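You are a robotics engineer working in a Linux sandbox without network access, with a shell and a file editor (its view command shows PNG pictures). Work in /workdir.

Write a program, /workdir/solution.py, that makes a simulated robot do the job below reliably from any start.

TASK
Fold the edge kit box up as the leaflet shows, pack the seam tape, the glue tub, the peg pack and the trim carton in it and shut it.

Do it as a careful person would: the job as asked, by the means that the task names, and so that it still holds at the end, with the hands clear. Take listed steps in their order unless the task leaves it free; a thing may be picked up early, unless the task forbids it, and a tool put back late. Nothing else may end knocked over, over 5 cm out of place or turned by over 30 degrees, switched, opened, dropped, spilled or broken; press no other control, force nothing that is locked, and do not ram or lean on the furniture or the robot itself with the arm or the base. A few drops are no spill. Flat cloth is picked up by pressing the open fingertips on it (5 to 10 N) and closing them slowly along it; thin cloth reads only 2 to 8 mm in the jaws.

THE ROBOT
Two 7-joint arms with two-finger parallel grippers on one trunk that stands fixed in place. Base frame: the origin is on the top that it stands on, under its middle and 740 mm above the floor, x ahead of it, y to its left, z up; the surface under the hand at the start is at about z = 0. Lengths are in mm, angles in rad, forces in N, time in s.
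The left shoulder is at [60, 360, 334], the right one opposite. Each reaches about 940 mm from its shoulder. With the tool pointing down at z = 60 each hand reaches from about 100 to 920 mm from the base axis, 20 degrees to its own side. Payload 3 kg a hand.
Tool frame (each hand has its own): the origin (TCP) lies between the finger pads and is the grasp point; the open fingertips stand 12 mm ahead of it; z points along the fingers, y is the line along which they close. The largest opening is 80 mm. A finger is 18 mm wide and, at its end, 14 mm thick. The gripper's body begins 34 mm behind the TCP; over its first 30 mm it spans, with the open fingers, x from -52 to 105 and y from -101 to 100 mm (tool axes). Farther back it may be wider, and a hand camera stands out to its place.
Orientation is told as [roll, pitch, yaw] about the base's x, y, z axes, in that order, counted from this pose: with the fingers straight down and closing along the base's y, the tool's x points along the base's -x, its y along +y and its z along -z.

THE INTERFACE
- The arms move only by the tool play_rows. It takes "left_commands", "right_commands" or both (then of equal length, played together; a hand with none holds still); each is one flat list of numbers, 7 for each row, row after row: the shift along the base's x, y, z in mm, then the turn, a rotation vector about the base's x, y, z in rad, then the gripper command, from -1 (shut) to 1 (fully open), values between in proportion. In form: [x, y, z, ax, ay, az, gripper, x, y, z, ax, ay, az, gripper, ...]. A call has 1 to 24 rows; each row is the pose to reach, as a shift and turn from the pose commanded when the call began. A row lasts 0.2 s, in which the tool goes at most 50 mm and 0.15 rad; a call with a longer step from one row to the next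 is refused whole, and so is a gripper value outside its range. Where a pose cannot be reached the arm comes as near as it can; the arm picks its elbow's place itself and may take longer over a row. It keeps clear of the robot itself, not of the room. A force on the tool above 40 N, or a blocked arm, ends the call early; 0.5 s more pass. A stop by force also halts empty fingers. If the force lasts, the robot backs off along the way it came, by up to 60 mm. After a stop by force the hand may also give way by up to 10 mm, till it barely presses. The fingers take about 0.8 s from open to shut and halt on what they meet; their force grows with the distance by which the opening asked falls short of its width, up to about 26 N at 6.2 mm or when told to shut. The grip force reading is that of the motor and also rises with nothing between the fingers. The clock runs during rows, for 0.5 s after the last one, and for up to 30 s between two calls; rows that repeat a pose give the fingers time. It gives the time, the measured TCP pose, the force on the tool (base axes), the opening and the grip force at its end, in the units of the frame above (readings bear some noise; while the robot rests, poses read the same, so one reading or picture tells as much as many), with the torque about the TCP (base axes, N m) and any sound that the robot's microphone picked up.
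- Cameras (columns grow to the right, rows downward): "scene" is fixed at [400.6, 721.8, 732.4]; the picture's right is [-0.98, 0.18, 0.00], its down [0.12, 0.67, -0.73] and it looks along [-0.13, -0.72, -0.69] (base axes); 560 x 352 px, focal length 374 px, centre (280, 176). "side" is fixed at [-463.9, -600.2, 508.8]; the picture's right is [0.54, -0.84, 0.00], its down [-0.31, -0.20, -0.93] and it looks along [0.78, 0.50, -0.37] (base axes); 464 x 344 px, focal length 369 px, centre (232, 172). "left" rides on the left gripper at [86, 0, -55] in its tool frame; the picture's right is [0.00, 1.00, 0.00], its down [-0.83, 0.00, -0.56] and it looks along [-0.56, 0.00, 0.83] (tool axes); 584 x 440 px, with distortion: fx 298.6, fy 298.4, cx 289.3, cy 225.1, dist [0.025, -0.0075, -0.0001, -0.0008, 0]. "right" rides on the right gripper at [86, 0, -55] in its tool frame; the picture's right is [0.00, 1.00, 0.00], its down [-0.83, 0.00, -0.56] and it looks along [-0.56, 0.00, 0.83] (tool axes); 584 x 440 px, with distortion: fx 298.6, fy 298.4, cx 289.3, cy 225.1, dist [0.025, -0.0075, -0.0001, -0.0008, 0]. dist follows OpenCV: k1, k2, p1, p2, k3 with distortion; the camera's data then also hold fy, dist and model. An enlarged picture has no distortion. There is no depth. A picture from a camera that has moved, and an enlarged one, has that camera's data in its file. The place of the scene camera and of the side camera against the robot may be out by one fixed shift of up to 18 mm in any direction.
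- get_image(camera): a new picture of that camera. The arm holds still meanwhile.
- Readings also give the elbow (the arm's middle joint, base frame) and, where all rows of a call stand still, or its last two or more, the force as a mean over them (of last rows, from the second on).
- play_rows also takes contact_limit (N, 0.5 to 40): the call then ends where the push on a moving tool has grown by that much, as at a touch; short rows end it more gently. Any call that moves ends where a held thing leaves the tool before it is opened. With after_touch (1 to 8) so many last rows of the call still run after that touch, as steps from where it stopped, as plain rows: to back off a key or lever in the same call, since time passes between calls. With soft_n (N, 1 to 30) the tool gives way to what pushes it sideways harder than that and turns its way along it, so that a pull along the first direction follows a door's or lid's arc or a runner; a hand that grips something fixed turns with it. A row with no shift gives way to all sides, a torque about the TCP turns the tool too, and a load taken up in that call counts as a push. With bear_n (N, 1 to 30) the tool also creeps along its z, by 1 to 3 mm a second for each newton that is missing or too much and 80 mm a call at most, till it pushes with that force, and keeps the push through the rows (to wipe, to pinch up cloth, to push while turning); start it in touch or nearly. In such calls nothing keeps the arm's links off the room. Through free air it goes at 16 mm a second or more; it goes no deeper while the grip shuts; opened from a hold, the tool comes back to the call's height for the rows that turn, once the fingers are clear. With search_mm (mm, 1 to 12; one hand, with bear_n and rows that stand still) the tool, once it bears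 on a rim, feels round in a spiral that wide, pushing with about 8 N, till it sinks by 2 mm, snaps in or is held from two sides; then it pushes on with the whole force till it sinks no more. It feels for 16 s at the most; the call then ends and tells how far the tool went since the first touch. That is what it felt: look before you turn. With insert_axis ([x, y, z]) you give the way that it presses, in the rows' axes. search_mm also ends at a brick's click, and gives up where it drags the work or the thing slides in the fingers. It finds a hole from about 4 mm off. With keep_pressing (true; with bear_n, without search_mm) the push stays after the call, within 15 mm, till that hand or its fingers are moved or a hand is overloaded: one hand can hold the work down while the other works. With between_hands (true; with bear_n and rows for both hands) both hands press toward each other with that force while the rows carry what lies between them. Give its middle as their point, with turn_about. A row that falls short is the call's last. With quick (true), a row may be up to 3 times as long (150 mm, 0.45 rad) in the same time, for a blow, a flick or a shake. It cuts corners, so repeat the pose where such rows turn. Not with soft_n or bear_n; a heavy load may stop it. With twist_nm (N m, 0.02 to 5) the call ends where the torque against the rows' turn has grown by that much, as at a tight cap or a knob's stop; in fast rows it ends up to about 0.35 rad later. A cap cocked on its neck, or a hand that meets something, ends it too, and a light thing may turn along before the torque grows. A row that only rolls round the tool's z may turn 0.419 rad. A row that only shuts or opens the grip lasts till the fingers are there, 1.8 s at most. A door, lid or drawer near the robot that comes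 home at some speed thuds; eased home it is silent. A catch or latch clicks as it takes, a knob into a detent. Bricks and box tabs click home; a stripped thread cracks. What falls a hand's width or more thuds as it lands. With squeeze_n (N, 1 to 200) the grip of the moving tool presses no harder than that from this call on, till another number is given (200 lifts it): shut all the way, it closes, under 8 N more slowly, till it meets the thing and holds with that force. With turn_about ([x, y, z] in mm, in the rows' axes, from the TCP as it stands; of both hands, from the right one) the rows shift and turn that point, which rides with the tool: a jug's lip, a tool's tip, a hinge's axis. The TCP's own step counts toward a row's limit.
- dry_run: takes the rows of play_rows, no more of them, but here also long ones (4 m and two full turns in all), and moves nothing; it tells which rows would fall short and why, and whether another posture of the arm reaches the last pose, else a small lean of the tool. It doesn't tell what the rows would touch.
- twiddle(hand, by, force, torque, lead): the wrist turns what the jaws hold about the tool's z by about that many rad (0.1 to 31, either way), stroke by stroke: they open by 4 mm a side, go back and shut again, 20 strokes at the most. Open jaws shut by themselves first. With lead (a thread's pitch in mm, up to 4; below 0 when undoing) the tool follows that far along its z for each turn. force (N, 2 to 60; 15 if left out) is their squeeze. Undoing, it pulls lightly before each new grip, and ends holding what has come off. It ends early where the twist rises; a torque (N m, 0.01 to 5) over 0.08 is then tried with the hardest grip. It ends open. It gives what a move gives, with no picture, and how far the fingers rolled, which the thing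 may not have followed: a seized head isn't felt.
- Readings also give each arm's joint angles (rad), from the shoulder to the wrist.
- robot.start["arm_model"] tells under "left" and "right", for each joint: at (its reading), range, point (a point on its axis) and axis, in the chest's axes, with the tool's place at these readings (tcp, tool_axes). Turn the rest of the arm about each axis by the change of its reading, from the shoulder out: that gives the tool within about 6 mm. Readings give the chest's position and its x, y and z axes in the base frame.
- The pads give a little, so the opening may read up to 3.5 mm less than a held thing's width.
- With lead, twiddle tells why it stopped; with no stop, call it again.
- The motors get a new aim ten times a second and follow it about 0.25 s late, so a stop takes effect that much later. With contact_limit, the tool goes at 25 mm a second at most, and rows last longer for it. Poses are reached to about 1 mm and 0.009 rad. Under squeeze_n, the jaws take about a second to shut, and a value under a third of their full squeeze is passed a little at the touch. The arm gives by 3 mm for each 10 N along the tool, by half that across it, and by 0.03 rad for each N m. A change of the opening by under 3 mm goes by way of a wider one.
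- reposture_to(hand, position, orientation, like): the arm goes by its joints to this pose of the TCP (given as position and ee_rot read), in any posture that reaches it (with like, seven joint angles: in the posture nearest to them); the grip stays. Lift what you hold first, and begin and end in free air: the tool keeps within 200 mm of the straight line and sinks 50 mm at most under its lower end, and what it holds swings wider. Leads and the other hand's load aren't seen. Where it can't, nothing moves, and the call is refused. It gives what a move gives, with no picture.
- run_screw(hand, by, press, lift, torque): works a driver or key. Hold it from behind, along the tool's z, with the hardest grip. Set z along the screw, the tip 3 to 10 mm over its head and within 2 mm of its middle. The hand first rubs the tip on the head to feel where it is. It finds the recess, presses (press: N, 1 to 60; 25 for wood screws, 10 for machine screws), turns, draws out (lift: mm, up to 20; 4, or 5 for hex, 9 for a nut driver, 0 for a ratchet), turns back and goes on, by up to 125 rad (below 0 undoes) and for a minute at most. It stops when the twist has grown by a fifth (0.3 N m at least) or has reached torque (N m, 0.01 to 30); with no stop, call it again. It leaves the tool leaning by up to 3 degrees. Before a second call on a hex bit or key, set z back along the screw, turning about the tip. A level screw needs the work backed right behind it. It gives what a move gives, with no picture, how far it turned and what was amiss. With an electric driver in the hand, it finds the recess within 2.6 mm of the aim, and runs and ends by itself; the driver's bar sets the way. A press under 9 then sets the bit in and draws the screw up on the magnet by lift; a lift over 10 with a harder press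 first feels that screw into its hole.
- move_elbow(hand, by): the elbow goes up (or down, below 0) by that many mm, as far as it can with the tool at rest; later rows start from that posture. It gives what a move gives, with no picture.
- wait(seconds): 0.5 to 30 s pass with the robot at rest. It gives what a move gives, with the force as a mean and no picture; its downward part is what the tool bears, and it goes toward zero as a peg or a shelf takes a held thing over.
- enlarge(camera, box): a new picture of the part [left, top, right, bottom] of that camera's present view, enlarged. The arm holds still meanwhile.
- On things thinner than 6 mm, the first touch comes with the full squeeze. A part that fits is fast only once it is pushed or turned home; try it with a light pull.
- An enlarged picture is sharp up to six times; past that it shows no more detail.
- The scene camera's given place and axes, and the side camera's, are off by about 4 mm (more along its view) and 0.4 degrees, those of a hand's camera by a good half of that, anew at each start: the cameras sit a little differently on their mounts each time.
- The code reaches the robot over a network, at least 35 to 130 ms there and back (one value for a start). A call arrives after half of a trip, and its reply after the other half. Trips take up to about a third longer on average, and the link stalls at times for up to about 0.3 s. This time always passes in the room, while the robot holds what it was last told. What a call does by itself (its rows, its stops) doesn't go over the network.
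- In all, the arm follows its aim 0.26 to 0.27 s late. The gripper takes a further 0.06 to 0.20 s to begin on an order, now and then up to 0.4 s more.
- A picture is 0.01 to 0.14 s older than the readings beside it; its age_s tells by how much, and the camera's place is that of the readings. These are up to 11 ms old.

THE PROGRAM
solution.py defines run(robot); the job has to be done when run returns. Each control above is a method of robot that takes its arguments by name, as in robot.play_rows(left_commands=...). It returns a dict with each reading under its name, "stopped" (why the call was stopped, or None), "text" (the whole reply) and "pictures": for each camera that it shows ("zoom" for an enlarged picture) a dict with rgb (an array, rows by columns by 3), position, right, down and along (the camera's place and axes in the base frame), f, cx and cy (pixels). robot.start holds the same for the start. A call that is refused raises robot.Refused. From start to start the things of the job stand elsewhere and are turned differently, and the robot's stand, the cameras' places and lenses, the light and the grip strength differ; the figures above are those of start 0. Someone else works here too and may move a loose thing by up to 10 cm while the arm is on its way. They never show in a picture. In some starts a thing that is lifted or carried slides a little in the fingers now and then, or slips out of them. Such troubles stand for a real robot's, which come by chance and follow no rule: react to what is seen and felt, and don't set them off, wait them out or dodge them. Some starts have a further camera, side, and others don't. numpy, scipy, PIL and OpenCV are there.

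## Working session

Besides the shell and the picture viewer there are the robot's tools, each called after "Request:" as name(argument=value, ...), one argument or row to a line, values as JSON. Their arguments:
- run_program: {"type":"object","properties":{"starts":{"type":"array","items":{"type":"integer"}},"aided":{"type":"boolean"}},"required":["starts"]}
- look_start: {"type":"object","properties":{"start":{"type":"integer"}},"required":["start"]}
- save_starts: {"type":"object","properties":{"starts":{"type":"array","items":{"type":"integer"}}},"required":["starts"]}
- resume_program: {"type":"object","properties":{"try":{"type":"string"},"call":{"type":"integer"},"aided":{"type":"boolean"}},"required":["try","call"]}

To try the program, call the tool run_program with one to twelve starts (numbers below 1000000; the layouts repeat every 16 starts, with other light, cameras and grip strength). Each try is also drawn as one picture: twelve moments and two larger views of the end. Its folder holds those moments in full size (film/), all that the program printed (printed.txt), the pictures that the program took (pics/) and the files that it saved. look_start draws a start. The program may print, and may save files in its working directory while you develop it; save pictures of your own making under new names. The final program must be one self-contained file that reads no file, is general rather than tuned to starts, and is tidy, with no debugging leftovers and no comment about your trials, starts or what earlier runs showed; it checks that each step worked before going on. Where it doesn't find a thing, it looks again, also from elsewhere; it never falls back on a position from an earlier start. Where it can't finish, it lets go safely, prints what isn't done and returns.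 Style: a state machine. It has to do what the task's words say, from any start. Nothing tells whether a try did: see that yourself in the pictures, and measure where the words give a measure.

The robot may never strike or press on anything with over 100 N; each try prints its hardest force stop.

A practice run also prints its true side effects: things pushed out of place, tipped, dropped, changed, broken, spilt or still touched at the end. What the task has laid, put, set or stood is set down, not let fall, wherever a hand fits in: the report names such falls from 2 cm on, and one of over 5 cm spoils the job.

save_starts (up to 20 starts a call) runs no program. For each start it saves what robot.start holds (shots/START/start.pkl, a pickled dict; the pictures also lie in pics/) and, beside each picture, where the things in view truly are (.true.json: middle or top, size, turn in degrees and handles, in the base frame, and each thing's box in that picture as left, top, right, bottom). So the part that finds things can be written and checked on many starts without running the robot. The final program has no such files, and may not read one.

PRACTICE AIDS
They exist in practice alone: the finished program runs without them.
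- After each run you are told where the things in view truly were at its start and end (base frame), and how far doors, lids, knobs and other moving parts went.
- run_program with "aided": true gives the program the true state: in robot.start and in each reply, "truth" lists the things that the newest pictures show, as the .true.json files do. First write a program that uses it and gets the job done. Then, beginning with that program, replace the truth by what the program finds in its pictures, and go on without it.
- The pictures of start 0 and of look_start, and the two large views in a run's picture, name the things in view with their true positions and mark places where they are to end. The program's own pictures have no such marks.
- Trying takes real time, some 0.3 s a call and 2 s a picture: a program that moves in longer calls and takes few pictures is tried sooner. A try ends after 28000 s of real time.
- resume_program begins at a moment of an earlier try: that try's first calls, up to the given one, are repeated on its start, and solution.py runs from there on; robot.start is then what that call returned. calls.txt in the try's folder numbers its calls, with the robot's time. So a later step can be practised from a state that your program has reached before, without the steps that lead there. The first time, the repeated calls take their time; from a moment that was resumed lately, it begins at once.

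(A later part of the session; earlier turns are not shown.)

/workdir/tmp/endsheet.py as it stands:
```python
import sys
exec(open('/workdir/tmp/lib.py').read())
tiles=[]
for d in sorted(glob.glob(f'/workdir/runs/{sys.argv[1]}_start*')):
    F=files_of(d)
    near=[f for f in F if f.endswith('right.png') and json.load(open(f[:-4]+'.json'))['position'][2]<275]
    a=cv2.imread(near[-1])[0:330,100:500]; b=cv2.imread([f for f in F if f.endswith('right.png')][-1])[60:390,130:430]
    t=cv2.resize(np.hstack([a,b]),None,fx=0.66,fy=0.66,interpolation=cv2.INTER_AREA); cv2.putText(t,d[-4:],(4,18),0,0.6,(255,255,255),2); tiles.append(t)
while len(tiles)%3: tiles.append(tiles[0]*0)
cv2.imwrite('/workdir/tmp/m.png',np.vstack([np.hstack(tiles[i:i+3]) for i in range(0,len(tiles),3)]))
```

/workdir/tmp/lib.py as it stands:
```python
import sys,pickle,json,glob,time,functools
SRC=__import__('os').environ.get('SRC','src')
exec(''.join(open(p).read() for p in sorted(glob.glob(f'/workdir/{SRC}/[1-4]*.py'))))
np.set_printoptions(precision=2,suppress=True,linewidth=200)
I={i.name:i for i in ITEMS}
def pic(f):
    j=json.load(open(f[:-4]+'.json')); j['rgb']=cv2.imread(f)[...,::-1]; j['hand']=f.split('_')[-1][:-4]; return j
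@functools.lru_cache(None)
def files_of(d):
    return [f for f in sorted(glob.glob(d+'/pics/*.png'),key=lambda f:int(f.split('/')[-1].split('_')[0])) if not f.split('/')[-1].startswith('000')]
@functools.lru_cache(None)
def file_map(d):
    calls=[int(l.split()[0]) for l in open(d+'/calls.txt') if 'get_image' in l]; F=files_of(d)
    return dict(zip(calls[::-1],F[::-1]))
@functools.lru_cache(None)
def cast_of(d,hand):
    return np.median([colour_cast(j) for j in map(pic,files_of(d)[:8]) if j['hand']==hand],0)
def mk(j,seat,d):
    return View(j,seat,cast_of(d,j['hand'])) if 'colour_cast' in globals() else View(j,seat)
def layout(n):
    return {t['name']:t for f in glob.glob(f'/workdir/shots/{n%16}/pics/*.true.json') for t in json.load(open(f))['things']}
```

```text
truly, parts that move: edge kit box right back ear turns from 90 (shut) to 0 (open) degrees: 0 at the start, -27.9 to 155.4 on the way, 90 at the end; edge kit box right side turns from 90 (shut) to 0 (open) degrees: 0 at the start, 0 to 146.8 on the way, 89.6 at the end; edge kit box right lid wing turns from 90 (shut) to 0 (open) degrees: 0 at the start, 0 to 155.4 on the way, 89.7 at the end; edge kit box back wall turns from 90 (shut) to 0 (open) degrees: -0 at the start, -0.5 to 90.5 on the way, 87.5 at the end; edge kit box lid turns from 90 (shut) to 0 (open) degrees: 0 at the start, -0.9 to 94.4 on the way, 94.4 at the end; edge kit box right front ear turns from 90 (shut) to 0 (open) degrees: -0 at the start, -27.9 to 140 on the way, 89.6 at the end; edge kit box front wall turns from 90 (shut) to 0 (open) degrees: -0 at the start, -0 to 90.5 on the way, 89.4 at the end; edge kit box left back ear turns from 90 (shut) to 0 (open) degrees: 0 at the start, -28.6 to 159 on the way, 89.5 at the end
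The box is folded, packed and shut.

start 3010: the program ran to its end; ended at 1333 s after 696 calls; force stops 0; side effects: none; picture: runs/095_start3010/film.png
truly, at the start (base frame, mm): edge kit box middle [215.0, 113.0, 2.0], turned -25.0 degrees; seam tape middle [340.0, -171.0, 10.0], turned -112.0 degrees; edge kit box inside top [215.0, 114.0, 3.0], turned -25.0 degrees; glue tub middle [84.0, -198.0, 12.0], turned -74.0 degrees; peg pack middle [410.0, -301.0, 11.0], turned -171.0 degrees; trim carton middle [230.0, -270.0, 10.0], turned -180.0 degrees; box leaflet middle [577.0, 42.0, 133.0], turned -88.0 degrees; fabric bolt middle [464.0, -480.0, 20.0], turned -89.0 degrees; edge kit box right side middle [316.0, 67.0, 2.0], turned to 0.0 degrees (shut 90.0, open 0.0); edge kit box right front ear middle [271.0, -31.0, 2.0], turned to -0.0 degrees (shut 90.0, open 0.0); edge kit box right back ear middle [359.0, 163.0, 2.0], turned to 0.0 degrees (shut 90.0, open 0.0); edge kit box right lid wing middle [394.0, 262.0, 2.0], turned to 0.0 degrees (shut 90.0, open 0.0)
truly, at the end (base frame, mm): edge kit box middle [316.0, -62.0, 2.0], turned -8.0 degrees; seam tape middle [371.0, -26.0, 13.0], turned -128.0 degrees; glue tub middle [300.0, -11.0, 15.0], turned -86.0 degrees; peg pack middle [263.0, -74.0, 14.0], turned -99.0 degrees; trim carton middle [330.0, -88.0, 13.0], turned -98.0 degrees; edge kit box wall top middle [305.0, -139.0, 50.0], turned to 91.3 degrees (shut 90.0, open 0.0); edge kit box lid flap middle [306.0, -131.0, 29.0], turned to 86.7 degrees (shut 90.0, open 0.0); edge kit box front wall middle [304.0, -143.0, 26.0], turned to 89.4 degrees (shut 90.0, open 0.0); edge kit box inner wall middle [305.0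, -136.0, 26.0], turned to 87.9 degrees (shut 90.0, open 0.0); edge kit box lid middle [317.0, -55.0, 50.0], turned to 93.0 degrees (shut 90.0, open 0.0); edge kit box left front ear middle [249.0, -131.0, 25.0], turned to 89.6 degrees (shut 90.0, open 0.0); edge kit box right lid wing middle [398.0, -70.0, 31.0], turned to 89.8 degrees (shut 90.0, open 0.0); edge kit box right side middle [402.0, -74.0, 26.0], turned to 90.0 degrees (shut 90.0, open 0.0); edge kit box left lid wing middle [235.0, -46.0, 31.0], turned to 89.8 degrees (shut 90.0, open 0.0); edge kit box left side middle [231.0, -49.0, 26.0], turned to 91.4 degrees (shut 90.0, open 0.0); edge kit box back wall middle [328.0, 20.0, 26.0], turned to 87.4 degrees (shut 90.0, open 0.0)
truly, parts that move: edge kit box right side turns from 90 (shut) to 0 (open) degrees: 0 at the start, 0 to 146.8 on the way, 90 at the end; edge kit box right front ear turns from 90 (shut) to 0 (open) degrees: -0 at the start, -27.9 to 140.9 on the way, 89.6 at the end; edge kit box right back ear turns from 90 (shut) to 0 (open) degrees: 0 at the start, -27.9 to 158.8 on the way, 91 at the end; edge kit box right lid wing turns from 90 (shut) to 0 (open) degrees: 0 at the start, 0 to 156.7 on the way, 89.8 at the end; edge kit box back wall turns from 90 (shut) to 0 (open) degrees: -0 at the start, -0.3 to 90.6 on the way, 87.4 at the end; edge kit box lid turns from 90 (shut) to 0 (open) degrees: 0 at the start, -1 to 93 on the way, 93 at the end; edge kit box lid flap turns from 90 (shut) to 0 (open) degrees: 0 at the start, 0 to 105.9 on the way, 86.7 at the end; edge kit box left back ear turns from 90 (shut) to 0 (open) degrees: 0 at the start, -27.9 to 160.2 on the way, 89.5 at the end
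Could not clear the table: a finger came down on something beside the seam tape.
Could not clear the table: stopped in row 15 (right hand): the held thing left the tool; the commanded pose is now the measured one.
Could not clear the table: stopped in row 9 (right hand): the held thing left the tool; the commanded pose is now the measured one.
Could not fold up the left side: stopped in row 23 (right hand): the held thing left the tool; the commanded pose is now the measured one.
The box is folded, packed and shut.

start 3019: the program ran to its end; ended at 1187 s after 584 calls; force stops 0; side effects: none; picture: runs/095_start3019/film.png
truly, at the start (base frame, mm): edge kit box middle [210.0, 52.0, 2.0], turned 14.0 degrees; seam tape middle [384.0, -320.0, 10.0], turned 88.0 degrees; edge kit box inside top [210.0, 54.0, 3.0], turned 14.0 degrees; glue tub middle [221.0, -271.0, 12.0], turned 27.0 degrees; peg pack middle [321.0, -193.0, 11.0], turned -77.0 degrees; trim carton middle [433.0, -158.0, 10.0], turned -101.0 degrees; fabric bolt middle [464.0, -480.0, 20.0], turned -89.0 degrees; box leaflet middle [579.0, 142.0, 133.0], turned -98.0 degrees; edge kit box right front ear middle [343.0, -26.0, 2.0], turned to -0.0 degrees (shut 90.0, open 0.0); edge kit box right side middle [318.0, 78.0, 2.0], turned to 0.0 degrees (shut 90.0, open 0.0); edge kit box wall top middle [242.0, -78.0, 2.0], turned to -0.0 degrees (shut 90.0, open 0.0); edge kit box inner wall middle [248.0, -105.0, 2.0], turned to 0.0 degrees (shut 90.0, open 0.0); edge kit box front wall middle [235.0, -51.0, 2.0], turned to -0.0 degrees (shut 90.0, open 0.0); edge kit box right back ear middle [293.0, 181.0, 2.0], turned to 0.0 degrees (shut 90.0, open 0.0); edge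 kit box back wall middle [185.0, 156.0, 2.0], turned to -0.0 degrees (shut 90.0, open 0.0); edge kit box left front ear middle [128.0, -78.0, 2.0], turned to -0.0 degrees (shut 90.0, open 0.0)
truly, at the end (base frame, mm): edge kit box middle [314.0, -60.0, 2.0], turned -9.0 degrees; seam tape middle [370.0, -20.0, 13.0], turned 111.0 degrees; edge kit box inside top [314.0, -59.0, 3.0], turned -9.0 degrees; glue tub middle [298.0, -12.0, 15.0], turned 19.0 degrees; peg pack middle [261.0, -74.0, 14.0], turned -99.0 degrees; trim carton middle [329.0, -86.0, 13.0], turned -99.0 degrees; edge kit box wall top middle [302.0, -138.0, 51.0], turned to 90.7 degrees (shut 90.0, open 0.0); edge kit box front wall middle [301.0, -141.0, 26.0], turned to 89.4 degrees (shut 90.0, open 0.0); edge kit box lid flap middle [303.0, -130.0, 27.0], turned to 86.1 degrees (shut 90.0, open 0.0); edge kit box inner wall middle [302.0, -134.0, 26.0], turned to 88.5 degrees (shut 90.0, open 0.0); edge kit box right front ear middle [359.0, -147.0, 26.0], turned to 89.6 degrees (shut 90.0, open 0.0); edge kit box lid middle [315.0, -53.0, 49.0], turned to 93.6 degrees (shut 90.0, open 0.0); edge kit box left front ear middle [246.0, -129.0, 25.0], turned to 89.6 degrees (shut 90.0, open 0.0); edge kit box right lid wing middle [396.0, -69.0, 30.0], turned to 89.5 degrees (shut 90.0, open 0.0); edge kit box right side middle [400.0, -74.0, 26.0], turned to 89.7 degrees (shut 90.0, open 0.0); edge kit box left lid wing middle [234.0, -43.0, 30.0], turned to 90.1 degrees (shut 90.0, open 0.0)
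truly, parts that move: edge kit box right front ear turns from 90 (shut) to 0 (open) degrees: -0 at the start, -34.1 to 141.5 on the way, 89.6 at the end; edge kit box right side turns from 90 (shut) to 0 (open) degrees: 0 at the start, 0 to 148.2 on the way, 89.7 at the end; edge kit box wall top turns from 90 (shut) to 0 (open) degrees: -0 at the start, -0 to 97.9 on the way, 90.7 at the end; edge kit box inner wall turns from 90 (shut) to 0 (open) degrees: 0 at the start, 0 to 107.5 on the way, 88.5 at the end; edge kit box front wall turns from 90 (shut) to 0 (open) degrees: -0 at the start, -0 to 90.5 on the way, 89.4 at the end; edge kit box right back ear turns from 90 (shut) to 0 (open) degrees: 0 at the start, -34.1 to 156.9 on the way, 90 at the end; edge kit box back wall turns from 90 (shut) to 0 (open) degrees: -0 at the start, -0.5 to 90.5 on the way, 87.5 at the end; edge kit box left front ear turns from 90 (shut) to 0 (open) degrees: -0 at the start, -31.4 to 143.7 on the way, 89.6 at the end
Could not pack the seam tape: the seam tape is not between the fingers.
The box is folded, packed and shut.

start 3028: the program ran to its end; ended at 1212 s after 614 calls; force stops 0; side effects: none; picture: runs/095_start3028/film.png
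truly, at the start (base frame, mm): edge kit box middle [268.0, 132.0, 2.0], turned 17.0 degrees; seam tape middle [101.0, -47.0, 10.0], turned -33.0 degrees; edge kit box inside top [268.0, 134.0, 3.0], turned 17.0 degrees; glue tub middle [421.0, -131.0, 12.0], turned -4.0 degrees; peg pack middle [264.0, -192.0, 11.0], turned -54.0 degrees; trim carton middle [110.0, -186.0, 10.0], turned -32.0 degrees; box leaflet middle [546.0, 258.0, 133.0], turned -84.0 degrees; edge kit box right front ear middle [407.0, 63.0, 2.0], turned to -0.0 degrees (shut 90.0, open 0.0); edge kit box right side middle [374.0, 166.0, 2.0], turned to 0.0 degrees (shut 90.0, open 0.0); edge kit box front wall middle [300.0, 31.0, 2.0], turned to -0.0 degrees (shut 90.0, open 0.0); edge kit box right back ear middle [343.0, 267.0, 2.0], turned to 0.0 degrees (shut 90.0, open 0.0); edge kit box wall top middle [309.0, 4.0, 2.0], turned to -0.0 degrees (shut 90.0, open 0.0); edge kit box inner wall middle [317.0, -22.0, 2.0], turned to 0.0 degrees (shut 90.0, open 0.0); fabric bolt middle [414.0, -380.0, 20.0], turned -89.0 degrees; edge kit box back wall middle [236.0, 234.0, 2.0], turned to -0.0 degrees (shut 90.0, open 0.0); edge kit box right lid wing middle [301.0, 363.0, 2.0], turned to 0.0 degrees (shut 90.0, open 0.0)
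truly, at the end (base frame, mm): edge kit box middle [309.0, -62.0, 2.0], turned -12.0 degrees; seam tape middle [367.0, -23.0, 13.0], turned -39.0 degrees; edge kit box inside top [310.0, -60.0, 3.0], turned -12.0 degrees; glue tub middle [296.0, -9.0, 15.0], turned -31.0 degrees; peg pack middle [255.0, -72.0, 14.0], turned -101.0 degrees; trim carton middle [327.0, -92.0, 13.0], turned -99.0 degrees; edge kit box wall top middle [294.0, -139.0, 51.0], turned to 89.8 degrees (shut 90.0, open 0.0); edge kit box front wall middle [293.0, -142.0, 26.0], turned to 89.4 degrees (shut 90.0, open 0.0); edge kit box lid flap middle [295.0, -131.0, 27.0], turned to 86.1 degrees (shut 90.0, open 0.0); edge kit box inner wall middle [294.0, -135.0, 26.0], turned to 89.4 degrees (shut 90.0, open 0.0); edge kit box right front ear middle [350.0, -150.0, 26.0], turned to 89.6 degrees (shut 90.0, open 0.0); edge kit box lid middle [311.0, -55.0, 49.0], turned to 93.6 degrees (shut 90.0, open 0.0); edge kit box left front ear middle [238.0, -127.0, 26.0], turned to 89.6 degrees (shut 90.0, open 0.0); edge kit box right lid wing middle [391.0, -74.0, 30.0], turned to 89.6 degrees (shut 90.0, open 0.0); edge kit box right side middle [394.0, -79.0, 26.0], turned to 90.0 degrees (shut 90.0, open 0.0); edge kit box left lid wing middle [230.0, -41.0, 30.0], turned to 90.6 degrees (shut 90.0, open 0.0)
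truly, parts that move: edge kit box right front ear turns from 90 (shut) to 0 (open) degrees: -0 at the start, -36.8 to 142 on the way, 89.6 at the end; edge kit box right side turns from 90 (shut) to 0 (open) degrees: 0 at the start, 0 to 148.9 on the way, 90 at the end; edge kit box front wall turns from 90 (shut) to 0 (open) degrees: -0 at the start, -0 to 90.5 on the way, 89.4 at the end; edge kit box right back ear turns from 90 (shut) to 0 (open) degrees: 0 at the start, -36.7 to 155.2 on the way, 89.9 at the end; edge kit box wall top turns from 90 (shut) to 0 (open) degrees: -0 at the start, -0 to 97.6 on the way, 89.8 at the end; edge kit box inner wall turns from 90 (shut) to 0 (open) degrees: 0 at the start, 0 to 109.5 on the way, 89.4 at the end; edge kit box back wall turns from 90 (shut) to 0 (open) degrees: -0 at the start, -0.5 to 90.5 on the way, 87.5 at the end; edge kit box right lid wing turns from 90 (shut) to 0 (open) degrees: 0 at the start, 0 to 156.9 on the way, 89.6 at the end
The box is folded, packed and shut.
```

```bash
cd /workdir && python3 tmp/endsheet.py 095 && for d in runs/095_start*; do echo "== $d"; cat $d/printed.txt; done; cmp solution.py runs/095_start3010/solution.py && echo same
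```

```text
== runs/095_start1020
Could not clear the table: the peg pack is not between the fingers.
The box is folded, packed and shut.
== runs/095_start1021
Could not clear the table: the peg pack is not between the fingers.
The box is folded, packed and shut.
== runs/095_start1022
Could not clear the table: the seam tape is not between the fingers.
Could not pack the trim carton: stopped in row 12 (right hand): the held thing left the tool; the commanded pose is now the measured one.
The box is folded, packed and shut.
== runs/095_start1023
Could not pack the peg pack: stopped in row 13 (right hand): the held thing left the tool; the commanded pose is now the measured one.
The box is folded, packed and shut.
== runs/095_start2044
The box is folded, packed and shut.
== runs/095_start2045
Could not clear the table: a pose is out of reach.
Could not clear the table: a finger came down on something beside the glue tub.
The box is folded, packed and shut.
== runs/095_start2046
Could not clear the table: the seam tape is not between the fingers.
The box is folded, packed and shut.
== runs/095_start2047
Could not clear the table: the glue tub is not between the fingers.
The box is folded, packed and shut.
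== runs/095_start3001
The box is folded, packed and shut.
== runs/095_start3010
Could not clear the table: a finger came down on something beside the seam tape.
Could not clear the table: stopped in row 15 (right hand): the held thing left the tool; the commanded pose is now the measured one.
Could not clear the table: stopped in row 9 (right hand): the held thing left the tool; the commanded pose is now the measured one.
Could not fold up the left side: stopped in row 23 (right hand): the held thing left the tool; the commanded pose is now the measured one.
The box is folded, packed and shut.
== runs/095_start3019
Could not pack the seam tape: the seam tape is not between the fingers.
The box is folded, packed and shut.
== runs/095_start3028
The box is folded, packed and shut.
same
```

View /workdir/tmp/m.png

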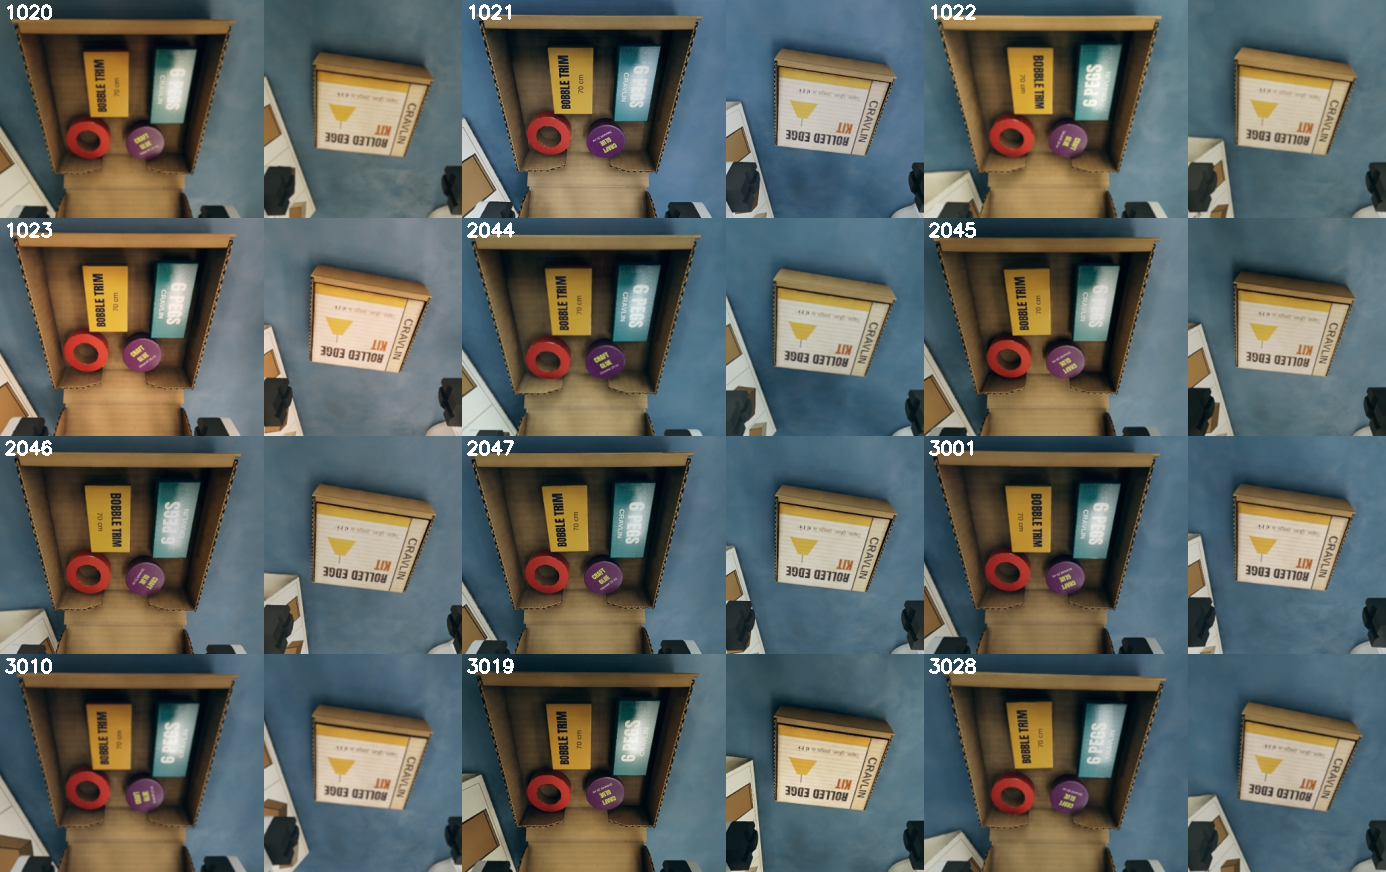

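View /workdir/runs/095_start3010/film.png

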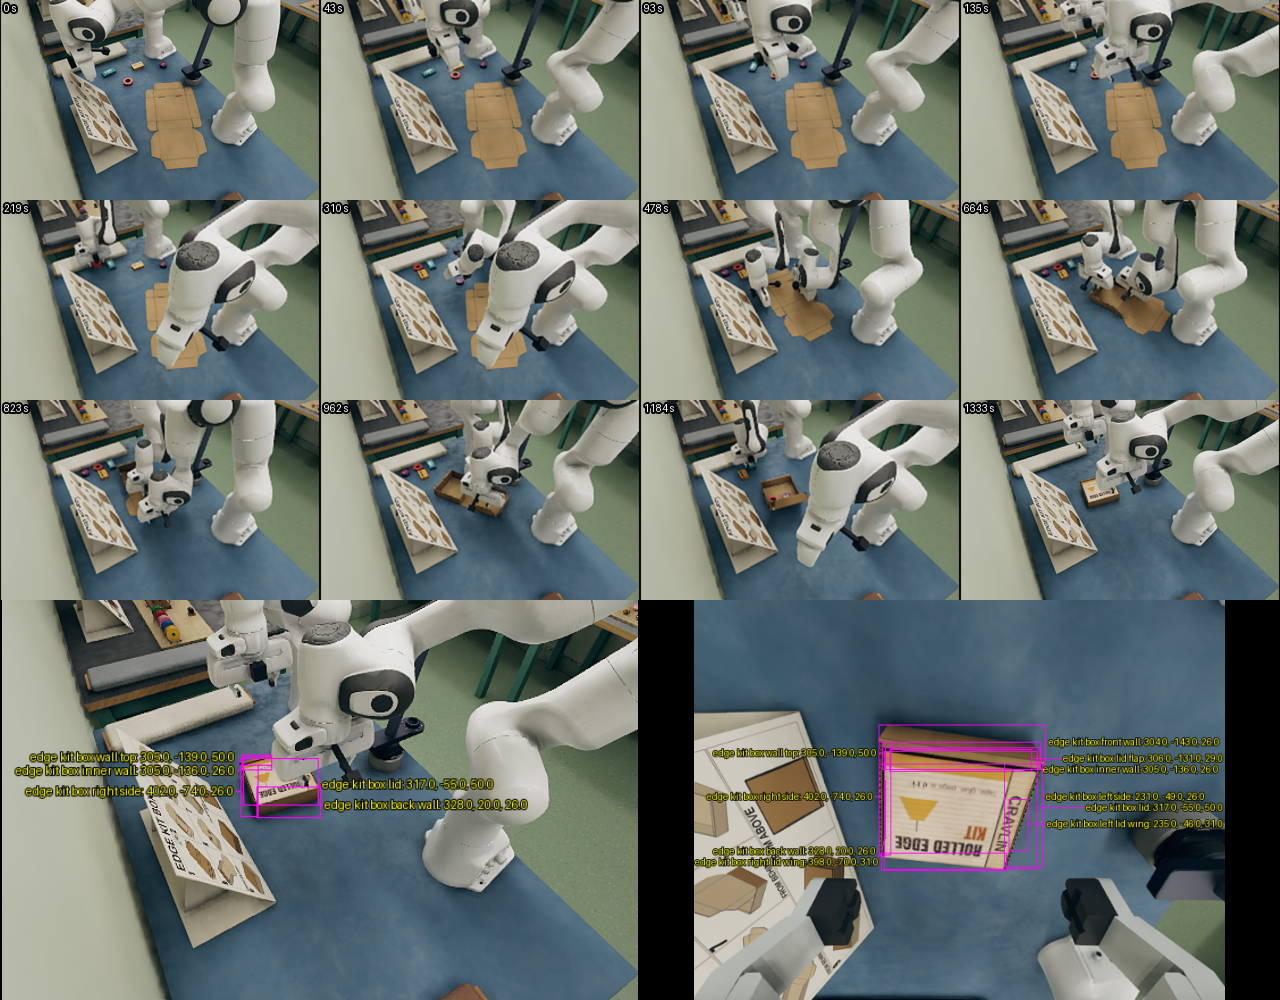

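```bash
cd /workdir && cat runs/094_start*/printed.txt runs/095_start*/printed.txt > tmp/all_printed.txt
for k in "left the tool" "not between the fingers" "a finger came down" "out of reach" "folded, packed and shut"; do echo "$k: $(grep -c "$k" tmp/all_printed.txt)"; done; echo "lines: $(wc -l < tmp/all_printed.txt)"
grep "left the tool" tmp/all_printed.txt | cut -d: -f1 | sort | uniq -c
for d in runs/094_start* runs/095_start*; do cmp -s solution.py $d/solution.py || echo "differs $d"; done
python3 -m py_compile solution.py && echo compiles
grep -nE "^import|^from" solution.py; grep -nE "open\(|imread|imwrite|pickle|np\.load|np\.save|truth|TODO|debug" solution.py; grep -n "print(" solution.py; sed -n 1,30p solution.py
```

```text
left the tool: 12
not between the fingers: 8
a finger came down: 3
out of reach: 1
folded, packed and shut: 24
lines: 48
      7 Could not clear the table
      2 Could not fold up the left side
      2 Could not pack the peg pack
      1 Could not pack the trim carton
compiles
6:import math
7:import re
8:from collections import namedtuple
9:from contextlib import suppress
10:from functools import partial
11:from itertools import product
13:import cv2
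14:import numpy as np
15:from scipy.spatial.transform import Rotation
218:def footprint(item, place):
410:        outline = footprint(item, place.child(offset, 0))
782:        spots = TABLE.draw(*(footprint(item, place) for item, place in self.places.items()))
1442:    return max(cv2.pointPolygonTest(area, (x, y), True) for x, y, _ in footprint(item, place)) > -margin
1494:        return TABLE.draw(*(footprint(other, place) for other, place in self.bench.places.items() if other != item))
1671:            self.bench.bare &= 1 - TABLE.draw(footprint(item, place))
1863:        x, y, _ = self.bench.box.local(footprint(item, self.bench.places[item])).T
1944:                print(f'Could not {self.state}: {trouble}.')
1949:        print('The box is folded, packed and shut.')
1955:            print(f'Could not draw the hands back: {trouble}.')
1956:        print('Not done: ' + ', '.join(self.remaining()) + '.')
"""Fold the edge kit box, pack four things in it and shut it.

Lengths are in mm and angles in degrees. The box frame has its origin on the table under the middle of the
box's floor, with y toward the lid and z up.
"""
import math
import re
from collections import namedtuple
from contextlib import suppress
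from functools import partial
from itertools import product

import cv2
import numpy as np
from scipy.spatial.transform import Rotation


class Trouble(Exception):
    """A step did not work."""


class OutOfReach(Trouble):
    """An arm did not get to a pose."""


# ---------------------------------------------------------------- geometry

HANDS = ('left', 'right')
SIDE = {'left': -1, 'right': 1}
OTHER = {'left': 'right', 'right': 'left'}
```

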